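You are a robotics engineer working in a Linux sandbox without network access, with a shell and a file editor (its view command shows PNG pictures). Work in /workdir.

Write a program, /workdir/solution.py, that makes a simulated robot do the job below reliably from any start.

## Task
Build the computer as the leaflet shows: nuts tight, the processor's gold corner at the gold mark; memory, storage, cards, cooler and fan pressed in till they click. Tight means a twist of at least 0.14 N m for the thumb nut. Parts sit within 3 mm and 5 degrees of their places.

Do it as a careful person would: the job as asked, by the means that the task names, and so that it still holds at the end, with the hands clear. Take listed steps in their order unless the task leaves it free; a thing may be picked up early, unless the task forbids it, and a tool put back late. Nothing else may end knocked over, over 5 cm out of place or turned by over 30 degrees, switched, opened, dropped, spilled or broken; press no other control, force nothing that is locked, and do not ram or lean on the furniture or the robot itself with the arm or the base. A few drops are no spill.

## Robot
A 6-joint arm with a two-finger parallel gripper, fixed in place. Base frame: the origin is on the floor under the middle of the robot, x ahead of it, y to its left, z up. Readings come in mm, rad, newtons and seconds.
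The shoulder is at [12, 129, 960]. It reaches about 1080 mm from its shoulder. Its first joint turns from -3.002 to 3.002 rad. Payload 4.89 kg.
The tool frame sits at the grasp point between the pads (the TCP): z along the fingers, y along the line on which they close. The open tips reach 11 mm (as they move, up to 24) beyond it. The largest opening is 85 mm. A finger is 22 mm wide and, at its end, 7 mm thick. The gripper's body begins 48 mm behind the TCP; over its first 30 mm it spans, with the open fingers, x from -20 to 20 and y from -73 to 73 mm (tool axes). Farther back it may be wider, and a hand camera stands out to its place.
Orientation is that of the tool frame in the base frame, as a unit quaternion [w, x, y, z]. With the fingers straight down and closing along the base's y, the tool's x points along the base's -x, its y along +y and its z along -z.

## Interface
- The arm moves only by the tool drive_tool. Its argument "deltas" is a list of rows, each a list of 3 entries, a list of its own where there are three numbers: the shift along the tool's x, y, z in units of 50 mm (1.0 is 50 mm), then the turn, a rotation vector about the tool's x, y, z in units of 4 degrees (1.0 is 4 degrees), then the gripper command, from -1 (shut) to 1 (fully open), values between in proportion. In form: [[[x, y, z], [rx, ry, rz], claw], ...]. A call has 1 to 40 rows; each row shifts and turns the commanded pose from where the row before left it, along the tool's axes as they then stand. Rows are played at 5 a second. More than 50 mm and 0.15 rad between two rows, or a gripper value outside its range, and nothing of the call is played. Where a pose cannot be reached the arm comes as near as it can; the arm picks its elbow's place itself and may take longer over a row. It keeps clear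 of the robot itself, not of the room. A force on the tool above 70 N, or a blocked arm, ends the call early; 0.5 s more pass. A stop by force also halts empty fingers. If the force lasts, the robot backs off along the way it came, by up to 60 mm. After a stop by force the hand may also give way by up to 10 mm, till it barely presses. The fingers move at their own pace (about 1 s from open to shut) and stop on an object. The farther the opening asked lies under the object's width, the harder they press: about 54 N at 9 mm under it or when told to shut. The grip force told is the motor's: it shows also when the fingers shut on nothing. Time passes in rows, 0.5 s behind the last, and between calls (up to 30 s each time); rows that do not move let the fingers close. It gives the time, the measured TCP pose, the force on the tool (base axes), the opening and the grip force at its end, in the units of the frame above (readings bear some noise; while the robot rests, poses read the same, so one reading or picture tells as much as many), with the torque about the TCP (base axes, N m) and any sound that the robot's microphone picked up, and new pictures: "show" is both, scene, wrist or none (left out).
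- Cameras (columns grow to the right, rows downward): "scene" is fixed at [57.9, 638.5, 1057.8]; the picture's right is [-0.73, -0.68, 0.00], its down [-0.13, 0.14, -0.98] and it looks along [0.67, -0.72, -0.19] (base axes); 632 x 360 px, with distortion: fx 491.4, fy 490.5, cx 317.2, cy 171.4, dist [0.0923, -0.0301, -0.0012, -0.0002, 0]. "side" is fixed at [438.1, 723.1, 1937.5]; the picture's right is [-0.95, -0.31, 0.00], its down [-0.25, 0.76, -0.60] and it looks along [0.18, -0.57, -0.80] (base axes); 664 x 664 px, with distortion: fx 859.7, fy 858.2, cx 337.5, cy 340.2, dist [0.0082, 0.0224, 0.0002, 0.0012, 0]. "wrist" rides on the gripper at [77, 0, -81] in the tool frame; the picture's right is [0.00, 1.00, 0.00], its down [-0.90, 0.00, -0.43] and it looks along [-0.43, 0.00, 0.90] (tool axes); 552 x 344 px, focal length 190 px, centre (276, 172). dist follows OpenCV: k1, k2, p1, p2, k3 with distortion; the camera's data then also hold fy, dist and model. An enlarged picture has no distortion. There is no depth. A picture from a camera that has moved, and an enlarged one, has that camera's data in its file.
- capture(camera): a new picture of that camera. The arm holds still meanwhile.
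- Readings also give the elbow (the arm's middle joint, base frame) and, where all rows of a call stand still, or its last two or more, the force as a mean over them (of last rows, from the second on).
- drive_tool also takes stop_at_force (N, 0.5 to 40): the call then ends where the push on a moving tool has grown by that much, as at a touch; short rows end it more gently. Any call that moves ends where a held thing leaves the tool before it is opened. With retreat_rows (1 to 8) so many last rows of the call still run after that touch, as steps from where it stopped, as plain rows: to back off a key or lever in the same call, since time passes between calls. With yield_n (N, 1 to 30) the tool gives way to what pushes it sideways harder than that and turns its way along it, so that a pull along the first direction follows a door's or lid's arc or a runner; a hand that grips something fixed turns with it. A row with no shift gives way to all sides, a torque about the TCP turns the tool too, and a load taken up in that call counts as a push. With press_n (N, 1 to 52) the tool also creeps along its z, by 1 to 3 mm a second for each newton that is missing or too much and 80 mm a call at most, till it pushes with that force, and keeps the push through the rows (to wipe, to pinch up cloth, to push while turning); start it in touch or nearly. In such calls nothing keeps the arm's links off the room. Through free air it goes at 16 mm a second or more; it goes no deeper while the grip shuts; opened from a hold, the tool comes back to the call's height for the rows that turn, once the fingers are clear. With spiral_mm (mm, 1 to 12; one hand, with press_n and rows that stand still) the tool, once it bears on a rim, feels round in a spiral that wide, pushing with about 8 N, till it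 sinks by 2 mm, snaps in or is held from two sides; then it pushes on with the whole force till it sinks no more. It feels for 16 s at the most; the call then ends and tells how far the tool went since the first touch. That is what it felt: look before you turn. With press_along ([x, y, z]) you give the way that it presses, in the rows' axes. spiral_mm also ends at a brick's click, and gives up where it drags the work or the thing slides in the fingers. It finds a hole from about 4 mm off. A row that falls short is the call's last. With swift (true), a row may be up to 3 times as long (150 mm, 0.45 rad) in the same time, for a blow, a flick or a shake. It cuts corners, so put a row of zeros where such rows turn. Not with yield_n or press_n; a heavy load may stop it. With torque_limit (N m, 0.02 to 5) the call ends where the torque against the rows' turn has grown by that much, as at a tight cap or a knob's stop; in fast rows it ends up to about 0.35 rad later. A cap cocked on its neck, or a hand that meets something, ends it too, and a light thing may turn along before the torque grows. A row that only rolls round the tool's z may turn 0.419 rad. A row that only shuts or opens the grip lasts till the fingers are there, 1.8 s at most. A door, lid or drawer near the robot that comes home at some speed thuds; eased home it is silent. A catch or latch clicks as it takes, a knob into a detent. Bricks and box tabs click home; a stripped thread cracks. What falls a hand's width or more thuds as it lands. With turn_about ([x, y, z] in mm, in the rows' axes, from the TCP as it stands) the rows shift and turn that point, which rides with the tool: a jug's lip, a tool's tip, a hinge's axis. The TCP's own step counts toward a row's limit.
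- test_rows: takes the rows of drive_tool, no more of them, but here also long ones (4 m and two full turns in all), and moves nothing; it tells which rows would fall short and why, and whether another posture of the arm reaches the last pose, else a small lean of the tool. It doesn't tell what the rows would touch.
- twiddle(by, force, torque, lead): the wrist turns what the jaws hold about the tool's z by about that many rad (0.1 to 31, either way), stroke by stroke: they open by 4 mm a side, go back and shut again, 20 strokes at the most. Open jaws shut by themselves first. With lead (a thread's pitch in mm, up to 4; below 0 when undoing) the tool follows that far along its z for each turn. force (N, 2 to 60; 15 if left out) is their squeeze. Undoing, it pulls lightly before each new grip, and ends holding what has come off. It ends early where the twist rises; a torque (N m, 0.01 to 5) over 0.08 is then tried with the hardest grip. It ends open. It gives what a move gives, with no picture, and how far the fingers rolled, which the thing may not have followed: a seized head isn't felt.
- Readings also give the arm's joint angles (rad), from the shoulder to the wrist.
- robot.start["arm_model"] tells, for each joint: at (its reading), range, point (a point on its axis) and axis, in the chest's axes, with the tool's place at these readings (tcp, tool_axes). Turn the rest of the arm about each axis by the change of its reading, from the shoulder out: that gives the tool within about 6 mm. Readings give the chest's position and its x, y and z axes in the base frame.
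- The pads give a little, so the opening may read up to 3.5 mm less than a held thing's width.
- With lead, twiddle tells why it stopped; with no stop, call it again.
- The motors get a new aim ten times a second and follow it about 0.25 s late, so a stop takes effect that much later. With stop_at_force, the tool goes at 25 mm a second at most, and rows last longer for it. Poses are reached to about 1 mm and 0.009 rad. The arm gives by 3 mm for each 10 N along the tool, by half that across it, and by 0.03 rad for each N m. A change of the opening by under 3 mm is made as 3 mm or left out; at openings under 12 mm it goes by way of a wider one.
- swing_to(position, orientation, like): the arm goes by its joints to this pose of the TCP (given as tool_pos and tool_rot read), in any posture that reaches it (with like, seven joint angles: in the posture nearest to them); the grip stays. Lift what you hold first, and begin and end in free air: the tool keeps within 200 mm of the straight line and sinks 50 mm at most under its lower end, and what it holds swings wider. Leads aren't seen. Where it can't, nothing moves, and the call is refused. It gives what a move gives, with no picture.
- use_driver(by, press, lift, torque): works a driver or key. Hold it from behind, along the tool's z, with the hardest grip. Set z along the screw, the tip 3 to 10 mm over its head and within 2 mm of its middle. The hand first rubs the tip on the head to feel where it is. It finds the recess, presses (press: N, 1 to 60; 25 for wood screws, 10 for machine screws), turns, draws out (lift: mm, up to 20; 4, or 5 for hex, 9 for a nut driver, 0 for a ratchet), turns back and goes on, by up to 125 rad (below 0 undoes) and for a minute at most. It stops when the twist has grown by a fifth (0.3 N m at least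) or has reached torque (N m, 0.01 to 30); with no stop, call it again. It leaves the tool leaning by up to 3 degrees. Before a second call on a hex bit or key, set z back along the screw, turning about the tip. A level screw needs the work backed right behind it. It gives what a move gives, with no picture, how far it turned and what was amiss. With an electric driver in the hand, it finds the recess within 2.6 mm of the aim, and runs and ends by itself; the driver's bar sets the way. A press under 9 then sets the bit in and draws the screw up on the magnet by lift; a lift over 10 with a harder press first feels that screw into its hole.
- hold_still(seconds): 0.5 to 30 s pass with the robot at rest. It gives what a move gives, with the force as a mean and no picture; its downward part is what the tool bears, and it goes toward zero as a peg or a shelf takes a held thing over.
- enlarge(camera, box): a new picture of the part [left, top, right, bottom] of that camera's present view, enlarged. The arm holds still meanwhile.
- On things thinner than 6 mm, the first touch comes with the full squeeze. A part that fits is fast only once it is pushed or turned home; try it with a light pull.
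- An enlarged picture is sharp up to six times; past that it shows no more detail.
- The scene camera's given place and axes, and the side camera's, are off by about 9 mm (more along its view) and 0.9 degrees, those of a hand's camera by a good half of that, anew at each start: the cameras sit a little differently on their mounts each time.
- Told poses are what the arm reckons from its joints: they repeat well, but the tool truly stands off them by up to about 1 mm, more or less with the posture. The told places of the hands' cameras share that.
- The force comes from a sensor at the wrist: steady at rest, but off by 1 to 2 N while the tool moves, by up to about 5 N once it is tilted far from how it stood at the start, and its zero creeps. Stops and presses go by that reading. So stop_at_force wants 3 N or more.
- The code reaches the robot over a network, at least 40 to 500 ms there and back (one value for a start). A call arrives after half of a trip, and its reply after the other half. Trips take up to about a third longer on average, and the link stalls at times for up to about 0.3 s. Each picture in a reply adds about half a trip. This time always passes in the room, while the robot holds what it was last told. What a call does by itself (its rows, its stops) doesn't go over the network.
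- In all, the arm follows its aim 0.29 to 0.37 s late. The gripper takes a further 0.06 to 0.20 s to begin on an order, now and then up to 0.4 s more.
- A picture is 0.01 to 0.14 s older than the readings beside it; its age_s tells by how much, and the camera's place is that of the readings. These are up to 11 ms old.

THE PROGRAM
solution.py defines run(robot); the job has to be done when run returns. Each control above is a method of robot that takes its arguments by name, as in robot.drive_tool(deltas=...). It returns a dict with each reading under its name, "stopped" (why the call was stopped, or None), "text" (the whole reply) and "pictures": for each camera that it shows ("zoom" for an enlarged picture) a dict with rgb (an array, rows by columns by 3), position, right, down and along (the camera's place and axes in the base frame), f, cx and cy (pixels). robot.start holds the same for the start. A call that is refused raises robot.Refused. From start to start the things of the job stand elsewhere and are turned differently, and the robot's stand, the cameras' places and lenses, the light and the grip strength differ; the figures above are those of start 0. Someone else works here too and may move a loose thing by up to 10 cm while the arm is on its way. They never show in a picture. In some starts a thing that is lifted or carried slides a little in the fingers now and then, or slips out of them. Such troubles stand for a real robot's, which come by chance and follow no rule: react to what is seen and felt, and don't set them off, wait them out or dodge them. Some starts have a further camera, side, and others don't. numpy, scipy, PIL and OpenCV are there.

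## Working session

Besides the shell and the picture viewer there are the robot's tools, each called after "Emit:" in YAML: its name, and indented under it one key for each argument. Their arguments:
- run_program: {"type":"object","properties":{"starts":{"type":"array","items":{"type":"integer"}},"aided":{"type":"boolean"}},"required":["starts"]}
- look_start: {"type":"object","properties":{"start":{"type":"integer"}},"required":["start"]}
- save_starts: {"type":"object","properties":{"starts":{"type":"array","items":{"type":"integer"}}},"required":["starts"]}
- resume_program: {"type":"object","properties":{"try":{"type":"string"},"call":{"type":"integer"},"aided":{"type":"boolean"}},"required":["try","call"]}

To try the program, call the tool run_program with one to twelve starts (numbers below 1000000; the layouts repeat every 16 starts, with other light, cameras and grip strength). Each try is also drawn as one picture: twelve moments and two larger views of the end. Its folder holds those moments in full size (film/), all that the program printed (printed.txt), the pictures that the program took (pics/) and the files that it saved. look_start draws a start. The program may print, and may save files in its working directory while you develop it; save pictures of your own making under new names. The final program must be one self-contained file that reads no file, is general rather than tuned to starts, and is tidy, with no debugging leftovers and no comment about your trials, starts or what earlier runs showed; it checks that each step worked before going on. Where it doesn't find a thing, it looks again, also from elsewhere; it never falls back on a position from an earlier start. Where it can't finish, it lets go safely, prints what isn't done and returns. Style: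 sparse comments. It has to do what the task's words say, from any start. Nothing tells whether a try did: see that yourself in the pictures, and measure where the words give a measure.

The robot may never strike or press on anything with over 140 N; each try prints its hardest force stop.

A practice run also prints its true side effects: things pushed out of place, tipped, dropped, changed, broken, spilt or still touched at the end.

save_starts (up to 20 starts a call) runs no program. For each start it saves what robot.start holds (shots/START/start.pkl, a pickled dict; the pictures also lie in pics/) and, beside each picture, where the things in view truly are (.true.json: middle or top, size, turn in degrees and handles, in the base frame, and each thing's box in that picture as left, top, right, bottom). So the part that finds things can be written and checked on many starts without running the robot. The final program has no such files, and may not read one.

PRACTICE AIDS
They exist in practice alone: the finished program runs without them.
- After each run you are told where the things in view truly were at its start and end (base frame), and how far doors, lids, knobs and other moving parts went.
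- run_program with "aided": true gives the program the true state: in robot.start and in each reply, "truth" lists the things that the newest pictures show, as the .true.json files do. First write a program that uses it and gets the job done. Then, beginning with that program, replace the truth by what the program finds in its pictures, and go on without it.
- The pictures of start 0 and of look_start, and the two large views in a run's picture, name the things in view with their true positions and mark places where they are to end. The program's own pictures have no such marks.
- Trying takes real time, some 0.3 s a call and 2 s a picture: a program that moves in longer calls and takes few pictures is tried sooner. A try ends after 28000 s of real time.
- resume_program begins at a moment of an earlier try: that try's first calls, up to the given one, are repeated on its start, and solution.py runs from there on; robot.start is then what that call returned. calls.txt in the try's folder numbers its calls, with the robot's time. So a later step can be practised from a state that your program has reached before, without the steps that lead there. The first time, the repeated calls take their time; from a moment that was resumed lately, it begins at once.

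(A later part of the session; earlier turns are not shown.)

Emit:
run_program:
  starts: [240,241,242,243,244,245,246,249,250,252,253,255]
  aided: true

```text
start 240: the program ran to its end; ended at 756 s after 234 calls; force stops 0; side effects: none; picture: runs/030_start240/film.png
truly, at the start (base frame, mm): mainboard middle [851.0, 225.0, 756.0], turned -84.0 degrees; spacer middle [683.0, 170.0, 747.0], turned 102.0 degrees; spacer middle [683.0, 39.0, 747.0], turned -178.0 degrees; spacer middle [617.0, -120.0, 747.0], turned -132.0 degrees; spacer middle [641.0, -188.0, 747.0], turned 131.0 degrees; processor middle [652.0, 125.0, 754.0], turned -90.0 degrees; power supply middle [701.0, -425.0, 781.0], turned 13.0 degrees; drive middle [875.0, -455.0, 778.0], turned 0.0 degrees; thumb nut middle [665.0, -42.0, 747.0], turned -45.0 degrees; thumb nut middle [674.0, -130.0, 747.0], turned 15.0 degrees; thumb nut middle [657.0, -231.0, 747.0], turned -87.0 degrees; thumb nut middle [612.0, -261.0, 747.0], turned -29.0 degrees; storage module middle [609.0, -459.0, 747.0], turned -92.0 degrees; memory stick middle [789.0, -415.0, 761.0], turned 0.0 degrees; memory stick middle [829.0, -415.0, 761.0], turned 0.0 degrees; cooler middle [653.0, 321.0, 782.0], turned -112.0 degrees
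truly, at the end (base frame, mm): mainboard middle [822.0, -55.0, 766.0], turned -90.0 degrees; spacer middle [683.0, 170.0, 747.0], turned 102.0 degrees; spacer middle [683.0, 39.0, 747.0], turned -178.0 degrees; spacer middle [617.0, -120.0, 747.0], turned -132.0 degrees; spacer middle [641.0, -188.0, 747.0], turned 131.0 degrees; processor middle [652.0, 125.0, 754.0], turned -90.0 degrees; power supply middle [701.0, -425.0, 781.0], turned 13.0 degrees; drive middle [875.0, -455.0, 778.0], turned 0.0 degrees; thumb nut middle [665.0, -42.0, 747.0], turned -45.0 degrees; thumb nut middle [674.0, -130.0, 747.0], turned 15.0 degrees; thumb nut middle [657.0, -231.0, 747.0], turned -87.0 degrees; thumb nut middle [612.0, -261.0, 747.0], turned -29.0 degrees; storage module middle [609.0, -459.0, 747.0], turned -92.0 degrees; memory stick middle [847.0, -105.0, 770.0], turned 90.0 degrees; memory stick middle [847.0, -130.0, 770.0], turned 90.0 degrees; cooler middle [653.0, 321.0, 782.0], turned -112.0 degrees
FAILED graphics card Failed('graphics card: found no way to grip it')
[('memory stick 1', True), ('memory stick 2', True), ('network card', True), ('graphics card', False)]

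start 241: the program ran to its end; ended at 860 s after 261 calls; force stops 0; side effects: none; picture: runs/030_start241/film.png
truly, at the start (base frame, mm): mainboard middle [949.0, 264.0, 756.0], turned 112.0 degrees; spacer middle [625.0, 216.0, 747.0], turned 93.0 degrees; spacer middle [666.0, -30.0, 747.0], turned -171.0 degrees; spacer middle [624.0, -249.0, 747.0], turned -159.0 degrees; spacer middle [664.0, -70.0, 747.0], turned -49.0 degrees; processor middle [652.0, 125.0, 754.0], turned -90.0 degrees; power supply middle [684.0, -389.0, 781.0], turned -41.0 degrees; drive middle [875.0, -455.0, 778.0], turned 0.0 degrees; thumb nut middle [636.0, -133.0, 747.0], turned -15.0 degrees; thumb nut middle [624.0, -177.0, 747.0], turned -30.0 degrees; thumb nut middle [670.0, -221.0, 747.0], turned 167.0 degrees; thumb nut middle [583.0, -278.0, 747.0], turned 150.0 degrees; storage module middle [711.0, -518.0, 747.0], turned -119.0 degrees; memory stick middle [789.0, -415.0, 761.0], turned 0.0 degrees; memory stick middle [829.0, -415.0, 761.0], turned 0.0 degrees; cooler middle [656.0, 338.0, 782.0], turned -162.0 degrees
truly, at the end (base frame, mm): mainboard middle [822.0, -54.0, 766.0], turned -90.0 degrees; spacer middle [625.0, 216.0, 747.0], turned 93.0 degrees; spacer middle [666.0, -30.0, 747.0], turned -171.0 degrees; spacer middle [624.0, -249.0, 747.0], turned -159.0 degrees; spacer middle [664.0, -70.0, 747.0], turned -49.0 degrees; processor middle [652.0, 125.0, 754.0], turned -90.0 degrees; power supply middle [684.0, -389.0, 781.0], turned -41.0 degrees; drive middle [875.0, -455.0, 778.0], turned 0.0 degrees; thumb nut middle [636.0, -133.0, 747.0], turned -15.0 degrees; thumb nut middle [624.0, -177.0, 747.0], turned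 -30.0 degrees; thumb nut middle [670.0, -221.0, 747.0], turned 167.0 degrees; thumb nut middle [583.0, -278.0, 747.0], turned 150.0 degrees; storage module middle [711.0, -518.0, 747.0], turned -119.0 degrees; memory stick middle [847.0, -104.0, 770.0], turned 90.0 degrees; memory stick middle [847.0, -129.0, 770.0], turned 90.0 degrees; cooler middle [656.0, 338.0, 782.0], turned -162.0 degrees
[('memory stick 1', True), ('memory stick 2', True)]

start 242: the program ran to its end; ended at 862 s after 249 calls; force stops 0; side effects: pc memory1 is still touched; picture: runs/030_start242/film.png
truly, at the start (base frame, mm): mainboard middle [887.0, 130.0, 756.0], turned -91.0 degrees; spacer middle [728.0, -35.0, 747.0], turned 127.0 degrees; spacer middle [654.0, -155.0, 747.0], turned 111.0 degrees; spacer middle [780.0, -430.0, 747.0], turned -91.0 degrees; spacer middle [725.0, -87.0, 747.0], turned -125.0 degrees; processor middle [702.0, 25.0, 754.0], turned -90.0 degrees; power supply middle [767.0, -541.0, 781.0], turned 22.0 degrees; drive middle [925.0, -555.0, 778.0], turned 0.0 degrees; thumb nut middle [730.0, -367.0, 747.0], turned -3.0 degrees; thumb nut middle [709.0, -171.0, 747.0], turned 168.0 degrees; thumb nut middle [704.0, -295.0, 747.0], turned 114.0 degrees; thumb nut middle [730.0, -430.0, 747.0], turned -87.0 degrees; storage module middle [670.0, -594.0, 747.0], turned -51.0 degrees; memory stick middle [839.0, -515.0, 761.0], turned 0.0 degrees; memory stick middle [879.0, -515.0, 761.0], turned 0.0 degrees; cooler middle [687.0, 196.0, 782.0], turned 99.0 degrees
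truly, at the end (base frame, mm): mainboard middle [871.0, -155.0, 766.0], turned -90.0 degrees; spacer middle [728.0, -35.0, 747.0], turned 127.0 degrees; spacer middle [654.0, -155.0, 747.0], turned 111.0 degrees; spacer middle [780.0, -430.0, 747.0], turned -91.0 degrees; spacer middle [725.0, -87.0, 747.0], turned -125.0 degrees; processor middle [702.0, 25.0, 754.0], turned -90.0 degrees; power supply middle [767.0, -541.0, 781.0], turned 22.0 degrees; drive middle [925.0, -555.0, 778.0], turned 0.0 degrees; thumb nut middle [730.0, -367.0, 747.0], turned -3.0 degrees; thumb nut middle [709.0, -171.0, 747.0], turned 168.0 degrees; thumb nut middle [704.0, -295.0, 747.0], turned 114.0 degrees; thumb nut middle [730.0, -430.0, 747.0], turned -87.0 degrees; storage module middle [670.0, -594.0, 747.0], turned -51.0 degrees; memory stick middle [897.0, -205.0, 770.0], turned 90.0 degrees; memory stick middle [821.0, -458.0, 749.0], turned -180.0 degrees; cooler middle [687.0, 196.0, 782.0], turned 99.0 degrees
[('memory stick 1', True)]

start 243: the program ran to its end; ended at 861 s after 264 calls; force stops 0; side effects: pc graphics is still touched; picture: runs/030_start243/film.png
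truly, at the start (base frame, mm): mainboard middle [943.0, 159.0, 756.0], turned -95.0 degrees; spacer middle [579.0, -179.0, 747.0], turned 114.0 degrees; spacer middle [623.0, -489.0, 747.0], turned -14.0 degrees; spacer middle [593.0, -226.0, 747.0], turned 129.0 degrees; spacer middle [530.0, -132.0, 747.0], turned -128.0 degrees; processor middle [602.0, 25.0, 754.0], turned -90.0 degrees; power supply middle [637.0, -608.0, 781.0], turned 74.0 degrees; drive middle [825.0, -555.0, 778.0], turned 0.0 degrees; thumb nut middle [550.0, -253.0, 747.0], turned -147.0 degrees; thumb nut middle [632.0, -190.0, 747.0], turned -101.0 degrees; thumb nut middle [562.0, -402.0, 747.0], turned 81.0 degrees; thumb nut middle [574.0, -316.0, 747.0], turned 39.0 degrees; storage module middle [654.0, -446.0, 747.0], turned 1.0 degrees; memory stick middle [739.0, -515.0, 761.0], turned 0.0 degrees; memory stick middle [779.0, -515.0, 761.0], turned 0.0 degrees; cooler middle [687.0, 180.0, 782.0], turned -8.0 degrees
truly, at the end (base frame, mm): mainboard middle [769.0, -155.0, 766.0], turned -89.0 degrees; spacer middle [579.0, -179.0, 747.0], turned 114.0 degrees; spacer middle [623.0, -489.0, 747.0], turned -14.0 degrees; spacer middle [593.0, -226.0, 747.0], turned 129.0 degrees; spacer middle [530.0, -132.0, 747.0], turned -128.0 degrees; processor middle [602.0, 25.0, 754.0], turned -90.0 degrees; power supply middle [637.0, -608.0, 781.0], turned 74.0 degrees; drive middle [825.0, -555.0, 778.0], turned 0.0 degrees; thumb nut middle [550.0, -253.0, 747.0], turned -147.0 degrees; thumb nut middle [632.0, -190.0, 747.0], turned -101.0 degrees; thumb nut middle [562.0, -402.0, 747.0], turned 81.0 degrees; thumb nut middle [574.0, -316.0, 747.0], turned 39.0 degrees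; storage module middle [654.0, -446.0, 747.0], turned 1.0 degrees; memory stick middle [795.0, -204.0, 770.0], turned 91.0 degrees; memory stick middle [796.0, -229.0, 770.0], turned 91.0 degrees; cooler middle [687.0, 180.0, 782.0], turned -8.0 degrees
[('memory stick 1', True), ('memory stick 2', True), ('network card', True)]

start 244: the program crashed; ended at 46 s after 25 calls; force stops 0; side effects: none; picture: runs/030_start244/film.png
truly, at the start (base frame, mm): mainboard middle [917.0, 259.0, 756.0], turned -93.0 degrees; spacer middle [668.0, 33.0, 747.0], turned -122.0 degrees; spacer middle [1018.0, 26.0, 747.0], turned -126.0 degrees; spacer middle [752.0, -268.0, 747.0], turned 91.0 degrees; spacer middle [707.0, 117.0, 747.0], turned 154.0 degrees; processor middle [702.0, 175.0, 754.0], turned -90.0 degrees; power supply middle [779.0, -369.0, 781.0], turned 3.0 degrees; drive middle [925.0, -405.0, 778.0], turned 0.0 degrees; thumb nut middle [678.0, -20.0, 747.0], turned 154.0 degrees; thumb nut middle [725.0, -100.0, 747.0], turned -153.0 degrees; thumb nut middle [708.0, -219.0, 747.0], turned 134.0 degrees; thumb nut middle [640.0, -188.0, 747.0], turned 179.0 degrees; storage module middle [697.0, -374.0, 747.0], turned -74.0 degrees; memory stick middle [839.0, -365.0, 761.0], turned 0.0 degrees; memory stick middle [879.0, -365.0, 761.0], turned 0.0 degrees; cooler middle [702.0, 377.0, 782.0], turned -57.0 degrees
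truly, at the end (base frame, mm): mainboard middle [917.0, 259.0, 756.0], turned -93.0 degrees; spacer middle [668.0, 33.0, 747.0], turned -122.0 degrees; spacer middle [1018.0, 26.0, 747.0], turned -126.0 degrees; spacer middle [752.0, -268.0, 747.0], turned 91.0 degrees; spacer middle [707.0, 117.0, 747.0], turned 154.0 degrees; processor middle [702.0, 175.0, 754.0], turned -90.0 degrees; power supply middle [779.0, -369.0, 781.0], turned 3.0 degrees; drive middle [925.0, -405.0, 778.0], turned 0.0 degrees; thumb nut middle [678.0, -20.0, 747.0], turned 154.0 degrees; thumb nut middle [725.0, -100.0, 747.0], turned -153.0 degrees; thumb nut middle [708.0, -219.0, 747.0], turned 134.0 degrees; thumb nut middle [640.0, -188.0, 747.0], turned 179.0 degrees; storage module middle [697.0, -374.0, 747.0], turned -74.0 degrees; memory stick middle [839.0, -365.0, 761.0], turned 0.0 degrees; memory stick middle [879.0, -365.0, 761.0], turned 0.0 degrees; cooler middle [702.0, 377.0, 782.0], turned -57.0 degrees
Traceback (most recent call last):
  File "solution.py", line 2655, in run
    if not shortcut(b,S): return
           ~~~~~~~~^^^^^
  File "solution.py", line 2626, in shortcut
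    b.survey(); checkpoint(b,'surveyed')
    ~~~~~~~~^^
  File "solution.py", line 1766, in survey
    raise Failed('could not measure the tray')
<run_path>.Failed: could not measure the tray

start 245: the program ran to its end; ended at 892 s after 273 calls; force stops 1, the hardest at 70 N; side effects: none; picture: runs/030_start245/film.png
truly, at the start (base frame, mm): mainboard middle [795.0, 224.0, 756.0], turned -178.0 degrees; spacer middle [868.0, -128.0, 747.0], turned 163.0 degrees; spacer middle [527.0, -166.0, 747.0], turned -37.0 degrees; spacer middle [535.0, -66.0, 747.0], turned 18.0 degrees; spacer middle [575.0, -276.0, 747.0], turned 103.0 degrees; processor middle [552.0, 75.0, 754.0], turned -90.0 degrees; power supply middle [635.0, -432.0, 781.0], turned 0.0 degrees; drive middle [775.0, -505.0, 778.0], turned 0.0 degrees; thumb nut middle [550.0, -110.0, 747.0], turned -146.0 degrees; thumb nut middle [538.0, -208.0, 747.0], turned -114.0 degrees; thumb nut middle [546.0, -357.0, 747.0], turned 174.0 degrees; thumb nut middle [525.0, -433.0, 747.0], turned -131.0 degrees; storage module middle [557.0, -556.0, 747.0], turned 155.0 degrees; memory stick middle [689.0, -465.0, 761.0], turned 0.0 degrees; memory stick middle [729.0, -465.0, 761.0], turned 0.0 degrees; cooler middle [513.0, 170.0, 782.0], turned 96.0 degrees
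truly, at the end (base frame, mm): mainboard middle [722.0, -106.0, 766.0], turned -90.0 degrees; spacer middle [868.0, -128.0, 747.0], turned 163.0 degrees; spacer middle [527.0, -166.0, 747.0], turned -37.0 degrees; spacer middle [535.0, -66.0, 747.0], turned 18.0 degrees; spacer middle [575.0, -276.0, 747.0], turned 103.0 degrees; processor middle [552.0, 75.0, 754.0], turned -90.0 degrees; power supply middle [697.0, 101.0, 760.0], turned -135.0 degrees; drive middle [775.0, -505.0, 778.0], turned 0.0 degrees; thumb nut middle [550.0, -110.0, 747.0], turned -146.0 degrees; thumb nut middle [538.0, -208.0, 747.0], turned -114.0 degrees; thumb nut middle [546.0, -357.0, 747.0], turned 174.0 degrees; thumb nut middle [526.0, -422.0, 749.0], turned -148.0 degrees; storage module middle [557.0, -556.0, 747.0], turned 155.0 degrees; memory stick middle [654.0, -541.0, 743.0], turned 0.0 degrees; memory stick middle [730.0, 119.0, 783.0], turned -118.0 degrees; cooler middle [513.0, 170.0, 782.0], turned 96.0 degrees
FAILED memory stick 1 Failed('memory stick 1: it could not be gripped')
[('memory stick 1', False)]

start 246: the program ran to its end; ended at 737 s after 231 calls; force stops 0; side effects: none; picture: runs/030_start246/film.png
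truly, at the start (base frame, mm): mainboard middle [937.0, 210.0, 756.0], turned -90.0 degrees; spacer middle [799.0, 191.0, 747.0], turned -5.0 degrees; spacer middle [698.0, 190.0, 747.0], turned 21.0 degrees; spacer middle [752.0, 65.0, 747.0], turned -132.0 degrees; spacer middle [785.0, -2.0, 747.0], turned 1.0 degrees; processor middle [752.0, 125.0, 754.0], turned -90.0 degrees; power supply middle [815.0, -406.0, 781.0], turned 11.0 degrees; drive middle [975.0, -455.0, 778.0], turned 0.0 degrees; thumb nut middle [743.0, -74.0, 747.0], turned 138.0 degrees; thumb nut middle [738.0, -138.0, 747.0], turned 52.0 degrees; thumb nut middle [779.0, -200.0, 747.0], turned -175.0 degrees; thumb nut middle [739.0, -217.0, 747.0], turned 162.0 degrees; storage module middle [723.0, -532.0, 747.0], turned 13.0 degrees; memory stick middle [889.0, -415.0, 761.0], turned 0.0 degrees; memory stick middle [929.0, -415.0, 761.0], turned 0.0 degrees; cooler middle [745.0, 275.0, 782.0], turned -177.0 degrees
truly, at the end (base frame, mm): mainboard middle [921.0, -55.0, 766.0], turned -90.0 degrees; spacer middle [799.0, 191.0, 747.0], turned -5.0 degrees; spacer middle [698.0, 190.0, 747.0], turned 21.0 degrees; spacer middle [752.0, 65.0, 747.0], turned -132.0 degrees; spacer middle [785.0, -2.0, 747.0], turned 1.0 degrees; processor middle [752.0, 125.0, 754.0], turned -90.0 degrees; power supply middle [815.0, -406.0, 781.0], turned 11.0 degrees; drive middle [975.0, -455.0, 778.0], turned 0.0 degrees; thumb nut middle [743.0, -74.0, 747.0], turned 138.0 degrees; thumb nut middle [738.0, -138.0, 747.0], turned 52.0 degrees; thumb nut middle [779.0, -200.0, 747.0], turned -175.0 degrees; thumb nut middle [739.0, -217.0, 747.0], turned 162.0 degrees; storage module middle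 [723.0, -532.0, 747.0], turned 13.0 degrees; memory stick middle [947.0, -105.0, 770.0], turned 90.0 degrees; memory stick middle [947.0, -130.0, 770.0], turned 90.0 degrees; cooler middle [745.0, 275.0, 782.0], turned -177.0 degrees
FAILED graphics card Failed('graphics card: found no way to grip it')
[('memory stick 1', True), ('memory stick 2', True), ('network card', True), ('graphics card', False)]

start 249: the program ran to its end; ended at 861 s after 309 calls; force stops 0; side effects: pc graphics is still touched; picture: runs/030_start249/film.png
truly, at the start (base frame, mm): mainboard middle [859.0, 116.0, 756.0], turned 11.0 degrees; spacer middle [581.0, -52.0, 747.0], turned 68.0 degrees; spacer middle [623.0, -345.0, 747.0], turned 46.0 degrees; spacer middle [683.0, 109.0, 747.0], turned -27.0 degrees; spacer middle [639.0, -401.0, 747.0], turned -62.0 degrees; processor middle [652.0, 25.0, 754.0], turned -90.0 degrees; power supply middle [707.0, -530.0, 781.0], turned 0.0 degrees; drive middle [875.0, -555.0, 778.0], turned 0.0 degrees; thumb nut middle [629.0, -143.0, 747.0], turned -173.0 degrees; thumb nut middle [594.0, -249.0, 747.0], turned -174.0 degrees; thumb nut middle [639.0, -270.0, 747.0], turned -128.0 degrees; thumb nut middle [679.0, -327.0, 747.0], turned 152.0 degrees; storage module middle [630.0, -566.0, 747.0], turned -79.0 degrees; memory stick middle [789.0, -515.0, 761.0], turned 0.0 degrees; memory stick middle [829.0, -515.0, 761.0], turned 0.0 degrees; cooler middle [662.0, 199.0, 793.0], turned -84.0 degrees
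truly, at the end (base frame, mm): mainboard middle [821.0, -154.0, 766.0], turned -90.0 degrees; spacer middle [581.0, -52.0, 747.0], turned 68.0 degrees; spacer middle [623.0, -345.0, 747.0], turned 46.0 degrees; spacer middle [683.0, 109.0, 747.0], turned -27.0 degrees; spacer middle [639.0, -401.0, 747.0], turned -62.0 degrees; processor middle [652.0, 25.0, 754.0], turned -90.0 degrees; power supply middle [707.0, -530.0, 781.0], turned 0.0 degrees; drive middle [875.0, -555.0, 778.0], turned 0.0 degrees; thumb nut middle [629.0, -143.0, 747.0], turned -173.0 degrees; thumb nut middle [594.0, -249.0, 747.0], turned -174.0 degrees; thumb nut middle [639.0, -270.0, 747.0], turned -128.0 degrees; thumb nut middle [679.0, -327.0, 747.0], turned 152.0 degrees; storage module middle [630.0, -566.0, 747.0], turned -79.0 degrees; memory stick middle [847.0, -204.0, 770.0], turned 90.0 degrees; memory stick middle [847.0, -229.0, 770.0], turned 90.0 degrees; cooler middle [662.0, 199.0, 793.0], turned -84.0 degrees
[('memory stick 1', True), ('memory stick 2', True), ('network card', True)]

start 250: the program ran to its end; ended at 767 s after 224 calls; force stops 0; side effects: none; picture: runs/030_start250/film.png
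truly, at the start (base frame, mm): mainboard middle [760.0, 324.0, 756.0], turned 101.0 degrees; spacer middle [482.0, 328.0, 747.0], turned 73.0 degrees; spacer middle [549.0, -58.0, 747.0], turned 31.0 degrees; spacer middle [510.0, -350.0, 747.0], turned 158.0 degrees; spacer middle [564.0, 45.0, 747.0], turned 25.0 degrees; processor middle [552.0, 175.0, 754.0], turned -90.0 degrees; power supply middle [606.0, -382.0, 781.0], turned -3.0 degrees; drive middle [775.0, -405.0, 778.0], turned 0.0 degrees; thumb nut middle [547.0, -180.0, 747.0], turned -179.0 degrees; thumb nut middle [505.0, -60.0, 747.0], turned -81.0 degrees; thumb nut middle [556.0, -115.0, 747.0], turned -116.0 degrees; thumb nut middle [616.0, -262.0, 747.0], turned 152.0 degrees; storage module middle [518.0, -452.0, 747.0], turned 76.0 degrees; memory stick middle [689.0, -365.0, 761.0], turned 0.0 degrees; memory stick middle [729.0, -365.0, 761.0], turned 0.0 degrees; cooler middle [564.0, 369.0, 782.0], turned -166.0 degrees
truly, at the end (base frame, mm): mainboard middle [720.0, -5.0, 766.0], turned -90.0 degrees; spacer middle [482.0, 328.0, 747.0], turned 73.0 degrees; spacer middle [549.0, -58.0, 747.0], turned 31.0 degrees; spacer middle [510.0, -350.0, 747.0], turned 158.0 degrees; spacer middle [564.0, 45.0, 747.0], turned 25.0 degrees; processor middle [552.0, 175.0, 754.0], turned -90.0 degrees; power supply middle [727.0, 240.0, 781.0], turned 90.0 degrees; drive middle [775.0, -405.0, 778.0], turned 0.0 degrees; thumb nut middle [547.0, -180.0, 747.0], turned -179.0 degrees; thumb nut middle [505.0, -60.0, 747.0], turned -81.0 degrees; thumb nut middle [556.0, -115.0, 747.0], turned -116.0 degrees; thumb nut middle [616.0, -262.0, 747.0], turned 152.0 degrees; storage module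 middle [518.0, -452.0, 747.0], turned 76.0 degrees; memory stick middle [747.0, -55.0, 770.0], turned 90.0 degrees; memory stick middle [747.0, -79.0, 770.0], turned 90.0 degrees; cooler middle [564.0, 369.0, 782.0], turned -166.0 degrees
[('memory stick 1', True), ('memory stick 2', True)]

start 252: the program ran to its end; ended at 762 s after 257 calls; force stops 0; side effects: none; picture: runs/030_start252/film.png
truly, at the start (base frame, mm): mainboard middle [738.0, -246.0, 756.0], turned 50.0 degrees; spacer middle [461.0, -165.0, 747.0], turned -10.0 degrees; spacer middle [370.0, -332.0, 747.0], turned 128.0 degrees; spacer middle [299.0, -600.0, 747.0], turned 167.0 degrees; spacer middle [268.0, -383.0, 747.0], turned 68.0 degrees; processor middle [514.0, -196.0, 754.0], turned -135.0 degrees; power supply middle [115.0, -607.0, 781.0], turned -42.0 degrees; drive middle [262.0, -764.0, 778.0], turned -45.0 degrees; thumb nut middle [299.0, -416.0, 747.0], turned 16.0 degrees; thumb nut middle [237.0, -502.0, 747.0], turned 113.0 degrees; thumb nut middle [229.0, -452.0, 747.0], turned -138.0 degrees; thumb nut middle [219.0, -548.0, 747.0], turned 9.0 degrees; storage module middle [208.0, -821.0, 747.0], turned 139.0 degrees; memory stick middle [229.0, -674.0, 761.0], turned -45.0 degrees; memory stick middle [257.0, -702.0, 761.0], turned -45.0 degrees; cooler middle [662.0, -44.0, 782.0], turned 155.0 degrees
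truly, at the end (base frame, mm): mainboard middle [507.0, -442.0, 766.0], turned -135.0 degrees; spacer middle [461.0, -165.0, 747.0], turned -10.0 degrees; spacer middle [370.0, -332.0, 747.0], turned 128.0 degrees; spacer middle [291.0, -585.0, 747.0], turned -140.0 degrees; spacer middle [268.0, -383.0, 747.0], turned 68.0 degrees; processor middle [514.0, -196.0, 754.0], turned -135.0 degrees; power supply middle [115.0, -607.0, 781.0], turned -42.0 degrees; drive middle [262.0, -764.0, 778.0], turned -45.0 degrees; thumb nut middle [299.0, -416.0, 747.0], turned 16.0 degrees; thumb nut middle [237.0, -502.0, 747.0], turned 113.0 degrees; thumb nut middle [229.0, -452.0, 747.0], turned -138.0 degrees; thumb nut middle [219.0, -548.0, 747.0], turned 9.0 degrees; storage module middle [208.0, -821.0, 747.0], turned 139.0 degrees; memory stick middle [490.0, -496.0, 770.0], turned 45.0 degrees; memory stick middle [473.0, -513.0, 770.0], turned 45.0 degrees; cooler middle [662.0, -44.0, 782.0], turned 155.0 degrees
[('memory stick 1', True), ('memory stick 2', True)]

start 253: the program ran to its end; ended at 870 s after 259 calls; force stops 0; side effects: none; picture: runs/030_start253/film.png
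truly, at the start (base frame, mm): mainboard middle [924.0, 149.0, 756.0], turned -95.0 degrees; spacer middle [837.0, 338.0, 747.0], turned -152.0 degrees; spacer middle [661.0, 23.0, 747.0], turned 68.0 degrees; spacer middle [653.0, -390.0, 747.0], turned 37.0 degrees; spacer middle [721.0, 14.0, 747.0], turned -35.0 degrees; processor middle [702.0, 75.0, 754.0], turned -90.0 degrees; power supply middle [756.0, -489.0, 781.0], turned 3.0 degrees; drive middle [925.0, -505.0, 778.0], turned 0.0 degrees; thumb nut middle [706.0, -169.0, 747.0], turned 115.0 degrees; thumb nut middle [728.0, -364.0, 747.0], turned 85.0 degrees; thumb nut middle [705.0, -236.0, 747.0], turned -136.0 degrees; thumb nut middle [646.0, -305.0, 747.0], turned -98.0 degrees; storage module middle [685.0, -499.0, 747.0], turned -73.0 degrees; memory stick middle [839.0, -465.0, 761.0], turned 0.0 degrees; memory stick middle [879.0, -465.0, 761.0], turned 0.0 degrees; cooler middle [685.0, 314.0, 782.0], turned 171.0 degrees
truly, at the end (base frame, mm): mainboard middle [870.0, -105.0, 766.0], turned -89.0 degrees; spacer middle [837.0, 338.0, 747.0], turned -152.0 degrees; spacer middle [661.0, 23.0, 747.0], turned 68.0 degrees; spacer middle [653.0, -390.0, 747.0], turned 37.0 degrees; spacer middle [721.0, 14.0, 747.0], turned -35.0 degrees; processor middle [702.0, 75.0, 754.0], turned -90.0 degrees; power supply middle [756.0, -489.0, 781.0], turned 3.0 degrees; drive middle [925.0, -505.0, 778.0], turned 0.0 degrees; thumb nut middle [706.0, -169.0, 747.0], turned 115.0 degrees; thumb nut middle [728.0, -364.0, 747.0], turned 85.0 degrees; thumb nut middle [705.0, -236.0, 747.0], turned -136.0 degrees; thumb nut middle [646.0, -305.0, 747.0], turned -98.0 degrees; storage module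 middle [685.0, -499.0, 747.0], turned -73.0 degrees; memory stick middle [897.0, -154.0, 770.0], turned 91.0 degrees; memory stick middle [906.0, 102.0, 743.0], turned -27.0 degrees; cooler middle [685.0, 314.0, 782.0], turned 171.0 degrees
[('memory stick 1', True)]

start 255: the program ran to its end; ended at 861 s after 238 calls; force stops 0; side effects: none; picture: runs/030_start255/film.png
truly, at the start (base frame, mm): mainboard middle [833.0, 211.0, 756.0], turned -86.0 degrees; spacer middle [618.0, 60.0, 747.0], turned -176.0 degrees; spacer middle [586.0, 168.0, 747.0], turned 136.0 degrees; spacer middle [632.0, 104.0, 747.0], turned -87.0 degrees; spacer middle [678.0, 39.0, 747.0], turned -164.0 degrees; processor middle [552.0, 75.0, 754.0], turned -90.0 degrees; power supply middle [605.0, -561.0, 781.0], turned 6.0 degrees; drive middle [775.0, -505.0, 778.0], turned 0.0 degrees; thumb nut middle [557.0, -87.0, 747.0], turned -124.0 degrees; thumb nut middle [548.0, -297.0, 747.0], turned -88.0 degrees; thumb nut middle [564.0, -346.0, 747.0], turned 39.0 degrees; thumb nut middle [518.0, -350.0, 747.0], turned -7.0 degrees; storage module middle [581.0, -419.0, 747.0], turned -136.0 degrees; memory stick middle [689.0, -465.0, 761.0], turned 0.0 degrees; memory stick middle [729.0, -465.0, 761.0], turned 0.0 degrees; cooler middle [520.0, 308.0, 782.0], turned -11.0 degrees
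truly, at the end (base frame, mm): mainboard middle [723.0, -105.0, 766.0], turned -90.0 degrees; spacer middle [618.0, 60.0, 747.0], turned -176.0 degrees; spacer middle [586.0, 168.0, 747.0], turned 136.0 degrees; spacer middle [632.0, 104.0, 747.0], turned -87.0 degrees; spacer middle [678.0, 39.0, 747.0], turned -164.0 degrees; processor middle [552.0, 75.0, 754.0], turned -90.0 degrees; power supply middle [605.0, -561.0, 781.0], turned 6.0 degrees; drive middle [775.0, -505.0, 778.0], turned 0.0 degrees; thumb nut middle [557.0, -87.0, 747.0], turned -124.0 degrees; thumb nut middle [548.0, -297.0, 747.0], turned -88.0 degrees; thumb nut middle [564.0, -346.0, 747.0], turned 39.0 degrees; thumb nut middle [518.0, -350.0, 747.0], turned -7.0 degrees; storage module middle [581.0, -419.0, 747.0], turned -136.0 degrees; memory stick middle [761.0, 130.0, 743.0], turned -59.0 degrees; memory stick middle [715.0, 158.0, 743.0], turned 115.0 degrees; cooler middle [520.0, 308.0, 782.0], turned -11.0 degrees
FAILED memory stick 1 Failed('memory stick 1: it was not found')
[('memory stick 1', False)]
```

```bash
cd /workdir; python3 st.py 030 | cut -c1-260
```

```text
240 
  41 mainboard: P(x0 0.1) R0/0.6 
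  102 m 1: P(y0 0.2) R1/0.4 
  144 m 2: P(y0 5.9) DROP !forced P(y0 4.6) R1/1.0 
  283 network card: P(y0 0.5) DROP !forced P(z0 25.8>) P(z0 14.6>) P(y0 4.0) R1/0.7 
  530 graphics card: P(y0 3.1) DROP !forced P- !found no way to grip i FAILED
241 
  39 mainboard: P(x0 1.2) R0/1.4 
  123 m 1: P(y0 0.2) R1/0.8 
  158 m 2: P(y0 5.9) DROP !forced P- PUSH P- SCOOP P(z0 17.6>) !it slipped from the fi P(z0 16.9>) P(y0 6.3) P(z0 16.9>) P(y0 6.3) R1/-5.6 
  679 network card: P(y0 0.5) DROP !forced P(z0 24.8>) P(z0 14.6>) TIMEUP
242 
  48 mainboard: P(x0 0.1) R0/2.0 
  116 m 1: P(y0 1.4) !it slipped from the fi P(y0 1.4) DROP !forced P(y0 1.2) R0/11.2 R0/11.8 R0/12.2 R0/11.7 S R1/-0.5 
  457 m 2: P(y0 7.7) DROP !forced P(z0 18.2>) early P(z0 18.2>) early P(z0 18.3>) P(z0 18.5>) early P(z0 18.5>) early P(z0 20.2>) P(z0 19.7>) P(z0 19.3>) TIMEUP
243 
  42 mainboard: P(x0 0.7) R0/1.6 
  123 m 1: P(y0 0.2) R1/1.7 
  160 m 2: P(y0 5.9) R1/1.8 
  199 network card: P(y0 0.4) DROP !forced P(z0 21.8>) P(z0 23.4>) early P(z0 25.6>) SCOOP !it slipped from the fi P(z0 15.2>) P(y0 4.3) R1/0.1 
  576 graphics card: P(y0 2.4) DROP !forced P- SCOOP P(z0 14.5>) P(y0 3.9) TIMEUP
244 
245 
  39 mainboard: P(x0 0.4) R0/1.3 
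  99 m 1: P(y-14 15.7) P(y0 0.2) ASIDE !it slipped from the fi P- SCOOP P- SCOOP P- SCOOP !it slipped from the fi P- SCOOP P- SCOOP P- SCOOP P- SCOOP P- SCOOP P- SCOOP P- SCOOP P- PUSH !it could not be grippe FAILED 
  607 m 2: P- SCOOP DROP !forced P- SCOOP !the arm was stopped on P- SCOOP TIMEUP
246 
  41 mainboard: P(x0 0.6) R0/1.0 
  101 m 1: P(y0 3.7) DROP !forced P(y18 29.8) S R1/-0.8 
  261 m 2: P(y0 8.9) R1/0.8 
  301 network card: P(x0 8.9) DROP !forced P(z0 26.0>) P(z0 15.3>) P(y0 3.9) R1/-0.1 
  551 graphics card: P(y26 25.6) DROP !forced P- !found no way to grip i FAILED
249 
  40 mainboard: P(x0 0.4) R0/1.6 
  104 m 1: P(y0 0.2) DROP !forced P(y-2 3.8) R0/11.8 R0/13.2 R0/13.4 R0/13.5 S R1/-0.8 
  310 m 2: P(y0 6.1) DROP !forced P(y0 4.6) R1/-0.1 
  443 network card: P(y0 1.6) !it slipped from the fi P(y0 1.0) R0/8.4 R1/0.9 
  606 graphics card: P(y6 9.8) DROP !forced P(z0 24.1>) P(z0 14.2>) P(y0 3.6) TIMEUP
250 
  49 mainboard: P(x0 5.7>) P(x0 0.3) R0/1.1 
  174 m 1: P(y0 0.2) DROP !forced P- PUSH P- P(z0 14.0>) ASIDE P(z0 13.9>) early P- SCOOP P(z0 13.9>) P(y0 3.1) R1/-0.2 
  613 m 2: P(y0 5.5) DROP !forced P(y2 9.3) R1/-0.0
252 
  49 mainboard: P(x0 5.6>) P(x0 0.2) R0/1.2 
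  157 m 1: P(y0 0.2) DROP !forced P(z0 18.2>) P(y0 3.4) P(z0 12.8>) P(y0 2.4) R1/-1.2 
  490 m 2: P(y0 5.1) !it slipped from the fi P- SCOOP P(z0 15.9>) P(y0 5.5) R1/-1.0
253 
  46 mainboard: P(x0 0.5) R0/-0.2 
  130 m 1: P(y0 0.7) R1/0.4 
  173 m 2: P(y0 7.4) DROP !forced P- PUSH P- SCOOP P(z0 16.4>) P(z0 17.3>) P(z0 17.4>) early P(z0 17.4>) !it could not be grippe P(z0 18.8>) early P(z0 18.8>) TIMEUP
255 
  42 mainboard: P(x0 0.1) R0/1.8 
  103 m 1: P(y0 0.2) DROP !forced P- PUSH P- SCOOP !it was not found FAILED 
  533 m 2: P(y0 2.8) DROP !forced P- SCOOP P(z0 13.5>) P(y0 3.1) P(z0 13.5>) early P(z0 13.5>) TIMEUP
```

```bash
cd /workdir; grep -vE "^ *view" runs/030_start244/log.txt | cut -c1-170 | tail -30; ls runs/030_start244
```

```text
route 125 0 13.0
  #1 3.3 n12 at [ 472.6  -83.7 1149.5] e [-0.1 -0.3 -0.5] [-3  2  2] F [ 0.3  0.  -1. ] M [-0.09  0.06 -0.03] w 85.3 g 0  
    cand tray [395. 411. 750.] 0.74 0.47 0.64 181 0.21
    cand tray [1202.   24.  750.] 0.86 0.59 0.87 1760 0.55
    cand tray [1281.   24.  750.] 0.79 0.46 0.86 1386 0.43
    cand tray [1333.   74.  750.] 0.72 0.39 0.76 1244 0.34
    cand tray [888. -24. 750.] 0.72 0.33 0.84 1924 0.3
    cand tray [935. 405. 750.] 0.72 0.52 0.65 1579 0.41
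    cand tray [1379. -113.  750.] 0.74 0.47 0.76 1359 0.41
    cand tray [1283. -218.  750.] 0.69 0.43 0.55 1437 0.32
leaflet [ 43.41 124.33 -10.    -0.     0.     0.2 ] 0.47974948249888244 0.9285714285714286
route 125 0 13.0
  #6 15.7 n25 at [1041.9  -21.5  929.6] e [0.2 0.1 1.1] [ 1 -5  0] F [ 0.6  0.3 -0.8] M [0.   0.02 0.03] w 85.3 g 0  
route 125 0 13.0
  #8 20.2 n14 at [1041.9  -21.3  929.3] e [0.2 0.3 0.8] [-2 -1  2] F [ 0.4  0.2 -1.1] M [-0.06  0.02 -0.01] w 85.3 g 0  
route 125 0 13.0
  #10 24.5 n14 at [950.9 -19.8 941.1] e [ 0.2 -0.2  1.1] [-2 -2  2] F [ 0.1 -0.  -0.2] M [0.05 0.07 0.01] w 85.3 g 0  
route 125 0 13.0
  #12 29.3 n17 at [1041.9  -22.   929. ] e [ 0.2 -0.4  0.5] [ 7  2 -1] F [ 0.3  0.2 -0.8] M [-0.05  0.03  0.01] w 85.3 g 0  
route 125 0 9.7
  #14 34.1 n16 at [ 860.3 -301.  1071. ] e [-0.2  0.1  1. ] [-3  0  0] F [ 0.  -0.2 -0.3] M [0.03 0.14 0.02] w 85.3 g 0  
route 125 0 9.8
  #17 37.7 n8 at [ 912.9  -94.2 1070.8] e [ 0.3 -0.1  0.8] [-3  0 -2] F [-0.   0.2 -0.3] M [0.05 0.   0.  ] w 85.3 g 0  
route 125 0 13.0
  #20 41.3 n8 at [ 910.2  119.1 1070.7] e [-0.5  0.1  0.7] [1 0 0] F [ 0.3  0.5 -0.1] M [ 0.06 -0.05  0.01] w 85.3 g 0  
route 125 0 13.0
  #23 44.9 n8 at [ 862.5  301.6 1071.3] e [0.1 0.  1.3] [1 0 0] F [ 0.2  0.1 -0.5] M [0.01 0.07 0.02] w 85.3 g 0  
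tray [1203.58   23.05  748.41    0.      0.     -1.7 ] support 0.29659259991462616 mount [-0.89  0.06  1.06  0.    0.    0.  ]
calls.txt
film
film.png
log.txt
pics
printed.txt
solution.py
t002.pkl
t003.pkl
t004.pkl
t005.pkl
t007.pkl
t009.pkl
t011.pkl
t013.pkl
t015.pkl
t016.pkl
t018.pkl
t019.pkl
t021.pkl
t022.pkl
t024.pkl
t025.pkl
v002.pkl
v003.pkl
v004.pkl
v005.pkl
v007.pkl
v009.pkl
v011.pkl
v013.pkl
v015.pkl
v016.pkl
v018.pkl
v019.pkl
v021.pkl
v022.pkl
v024.pkl
v025.pkl
```

```bash
cd /workdir && wc -l src/*.py && ls runs | tail -15 && cat mk.sh && cat exp/all.py
```

```text
    97 src/a_base.py
   395 src/b_vision.py
   249 src/c_parts.py
   314 src/d_arm.py
   260 src/e_bench.py
   306 src/f_grips.py
   551 src/g_hands.py
   369 src/h_job.py
    63 src/z_dev.py
  2604 total
027_start238
028_start238
029_start227
030_start240
030_start241
030_start242
030_start243
030_start244
030_start245
030_start246
030_start249
030_start250
030_start252
030_start253
030_start255
#!/bin/bash
# mk.sh exp.py [checkpoint.pkl] : dev build = src + dev layer + experiment (overrides run); STATE holds the checkpoint
cat src/[a-z]_*.py > solution.py
if [ -n "$2" ]; then python3 -c "import zlib,base64;print('STATE=%r'%base64.b64encode(zlib.compress(open('$2','rb').read())))" >> solution.py; else echo "STATE=None" >> solution.py; fi
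cat exp/common.py $1 >> solution.py; python3 -m py_compile solution.py
def run(robot):
    b,arm,P,S=begin(robot)
    if not STATE: b.survey(); checkpoint(b,'surveyed')
    for s in b.seats:
        if s not in b.done and not attempt(b,s) and s.name in('mainboard',): break
    b.withdraw(); say('END',len(b.done)); print('done',len(b.done))
```

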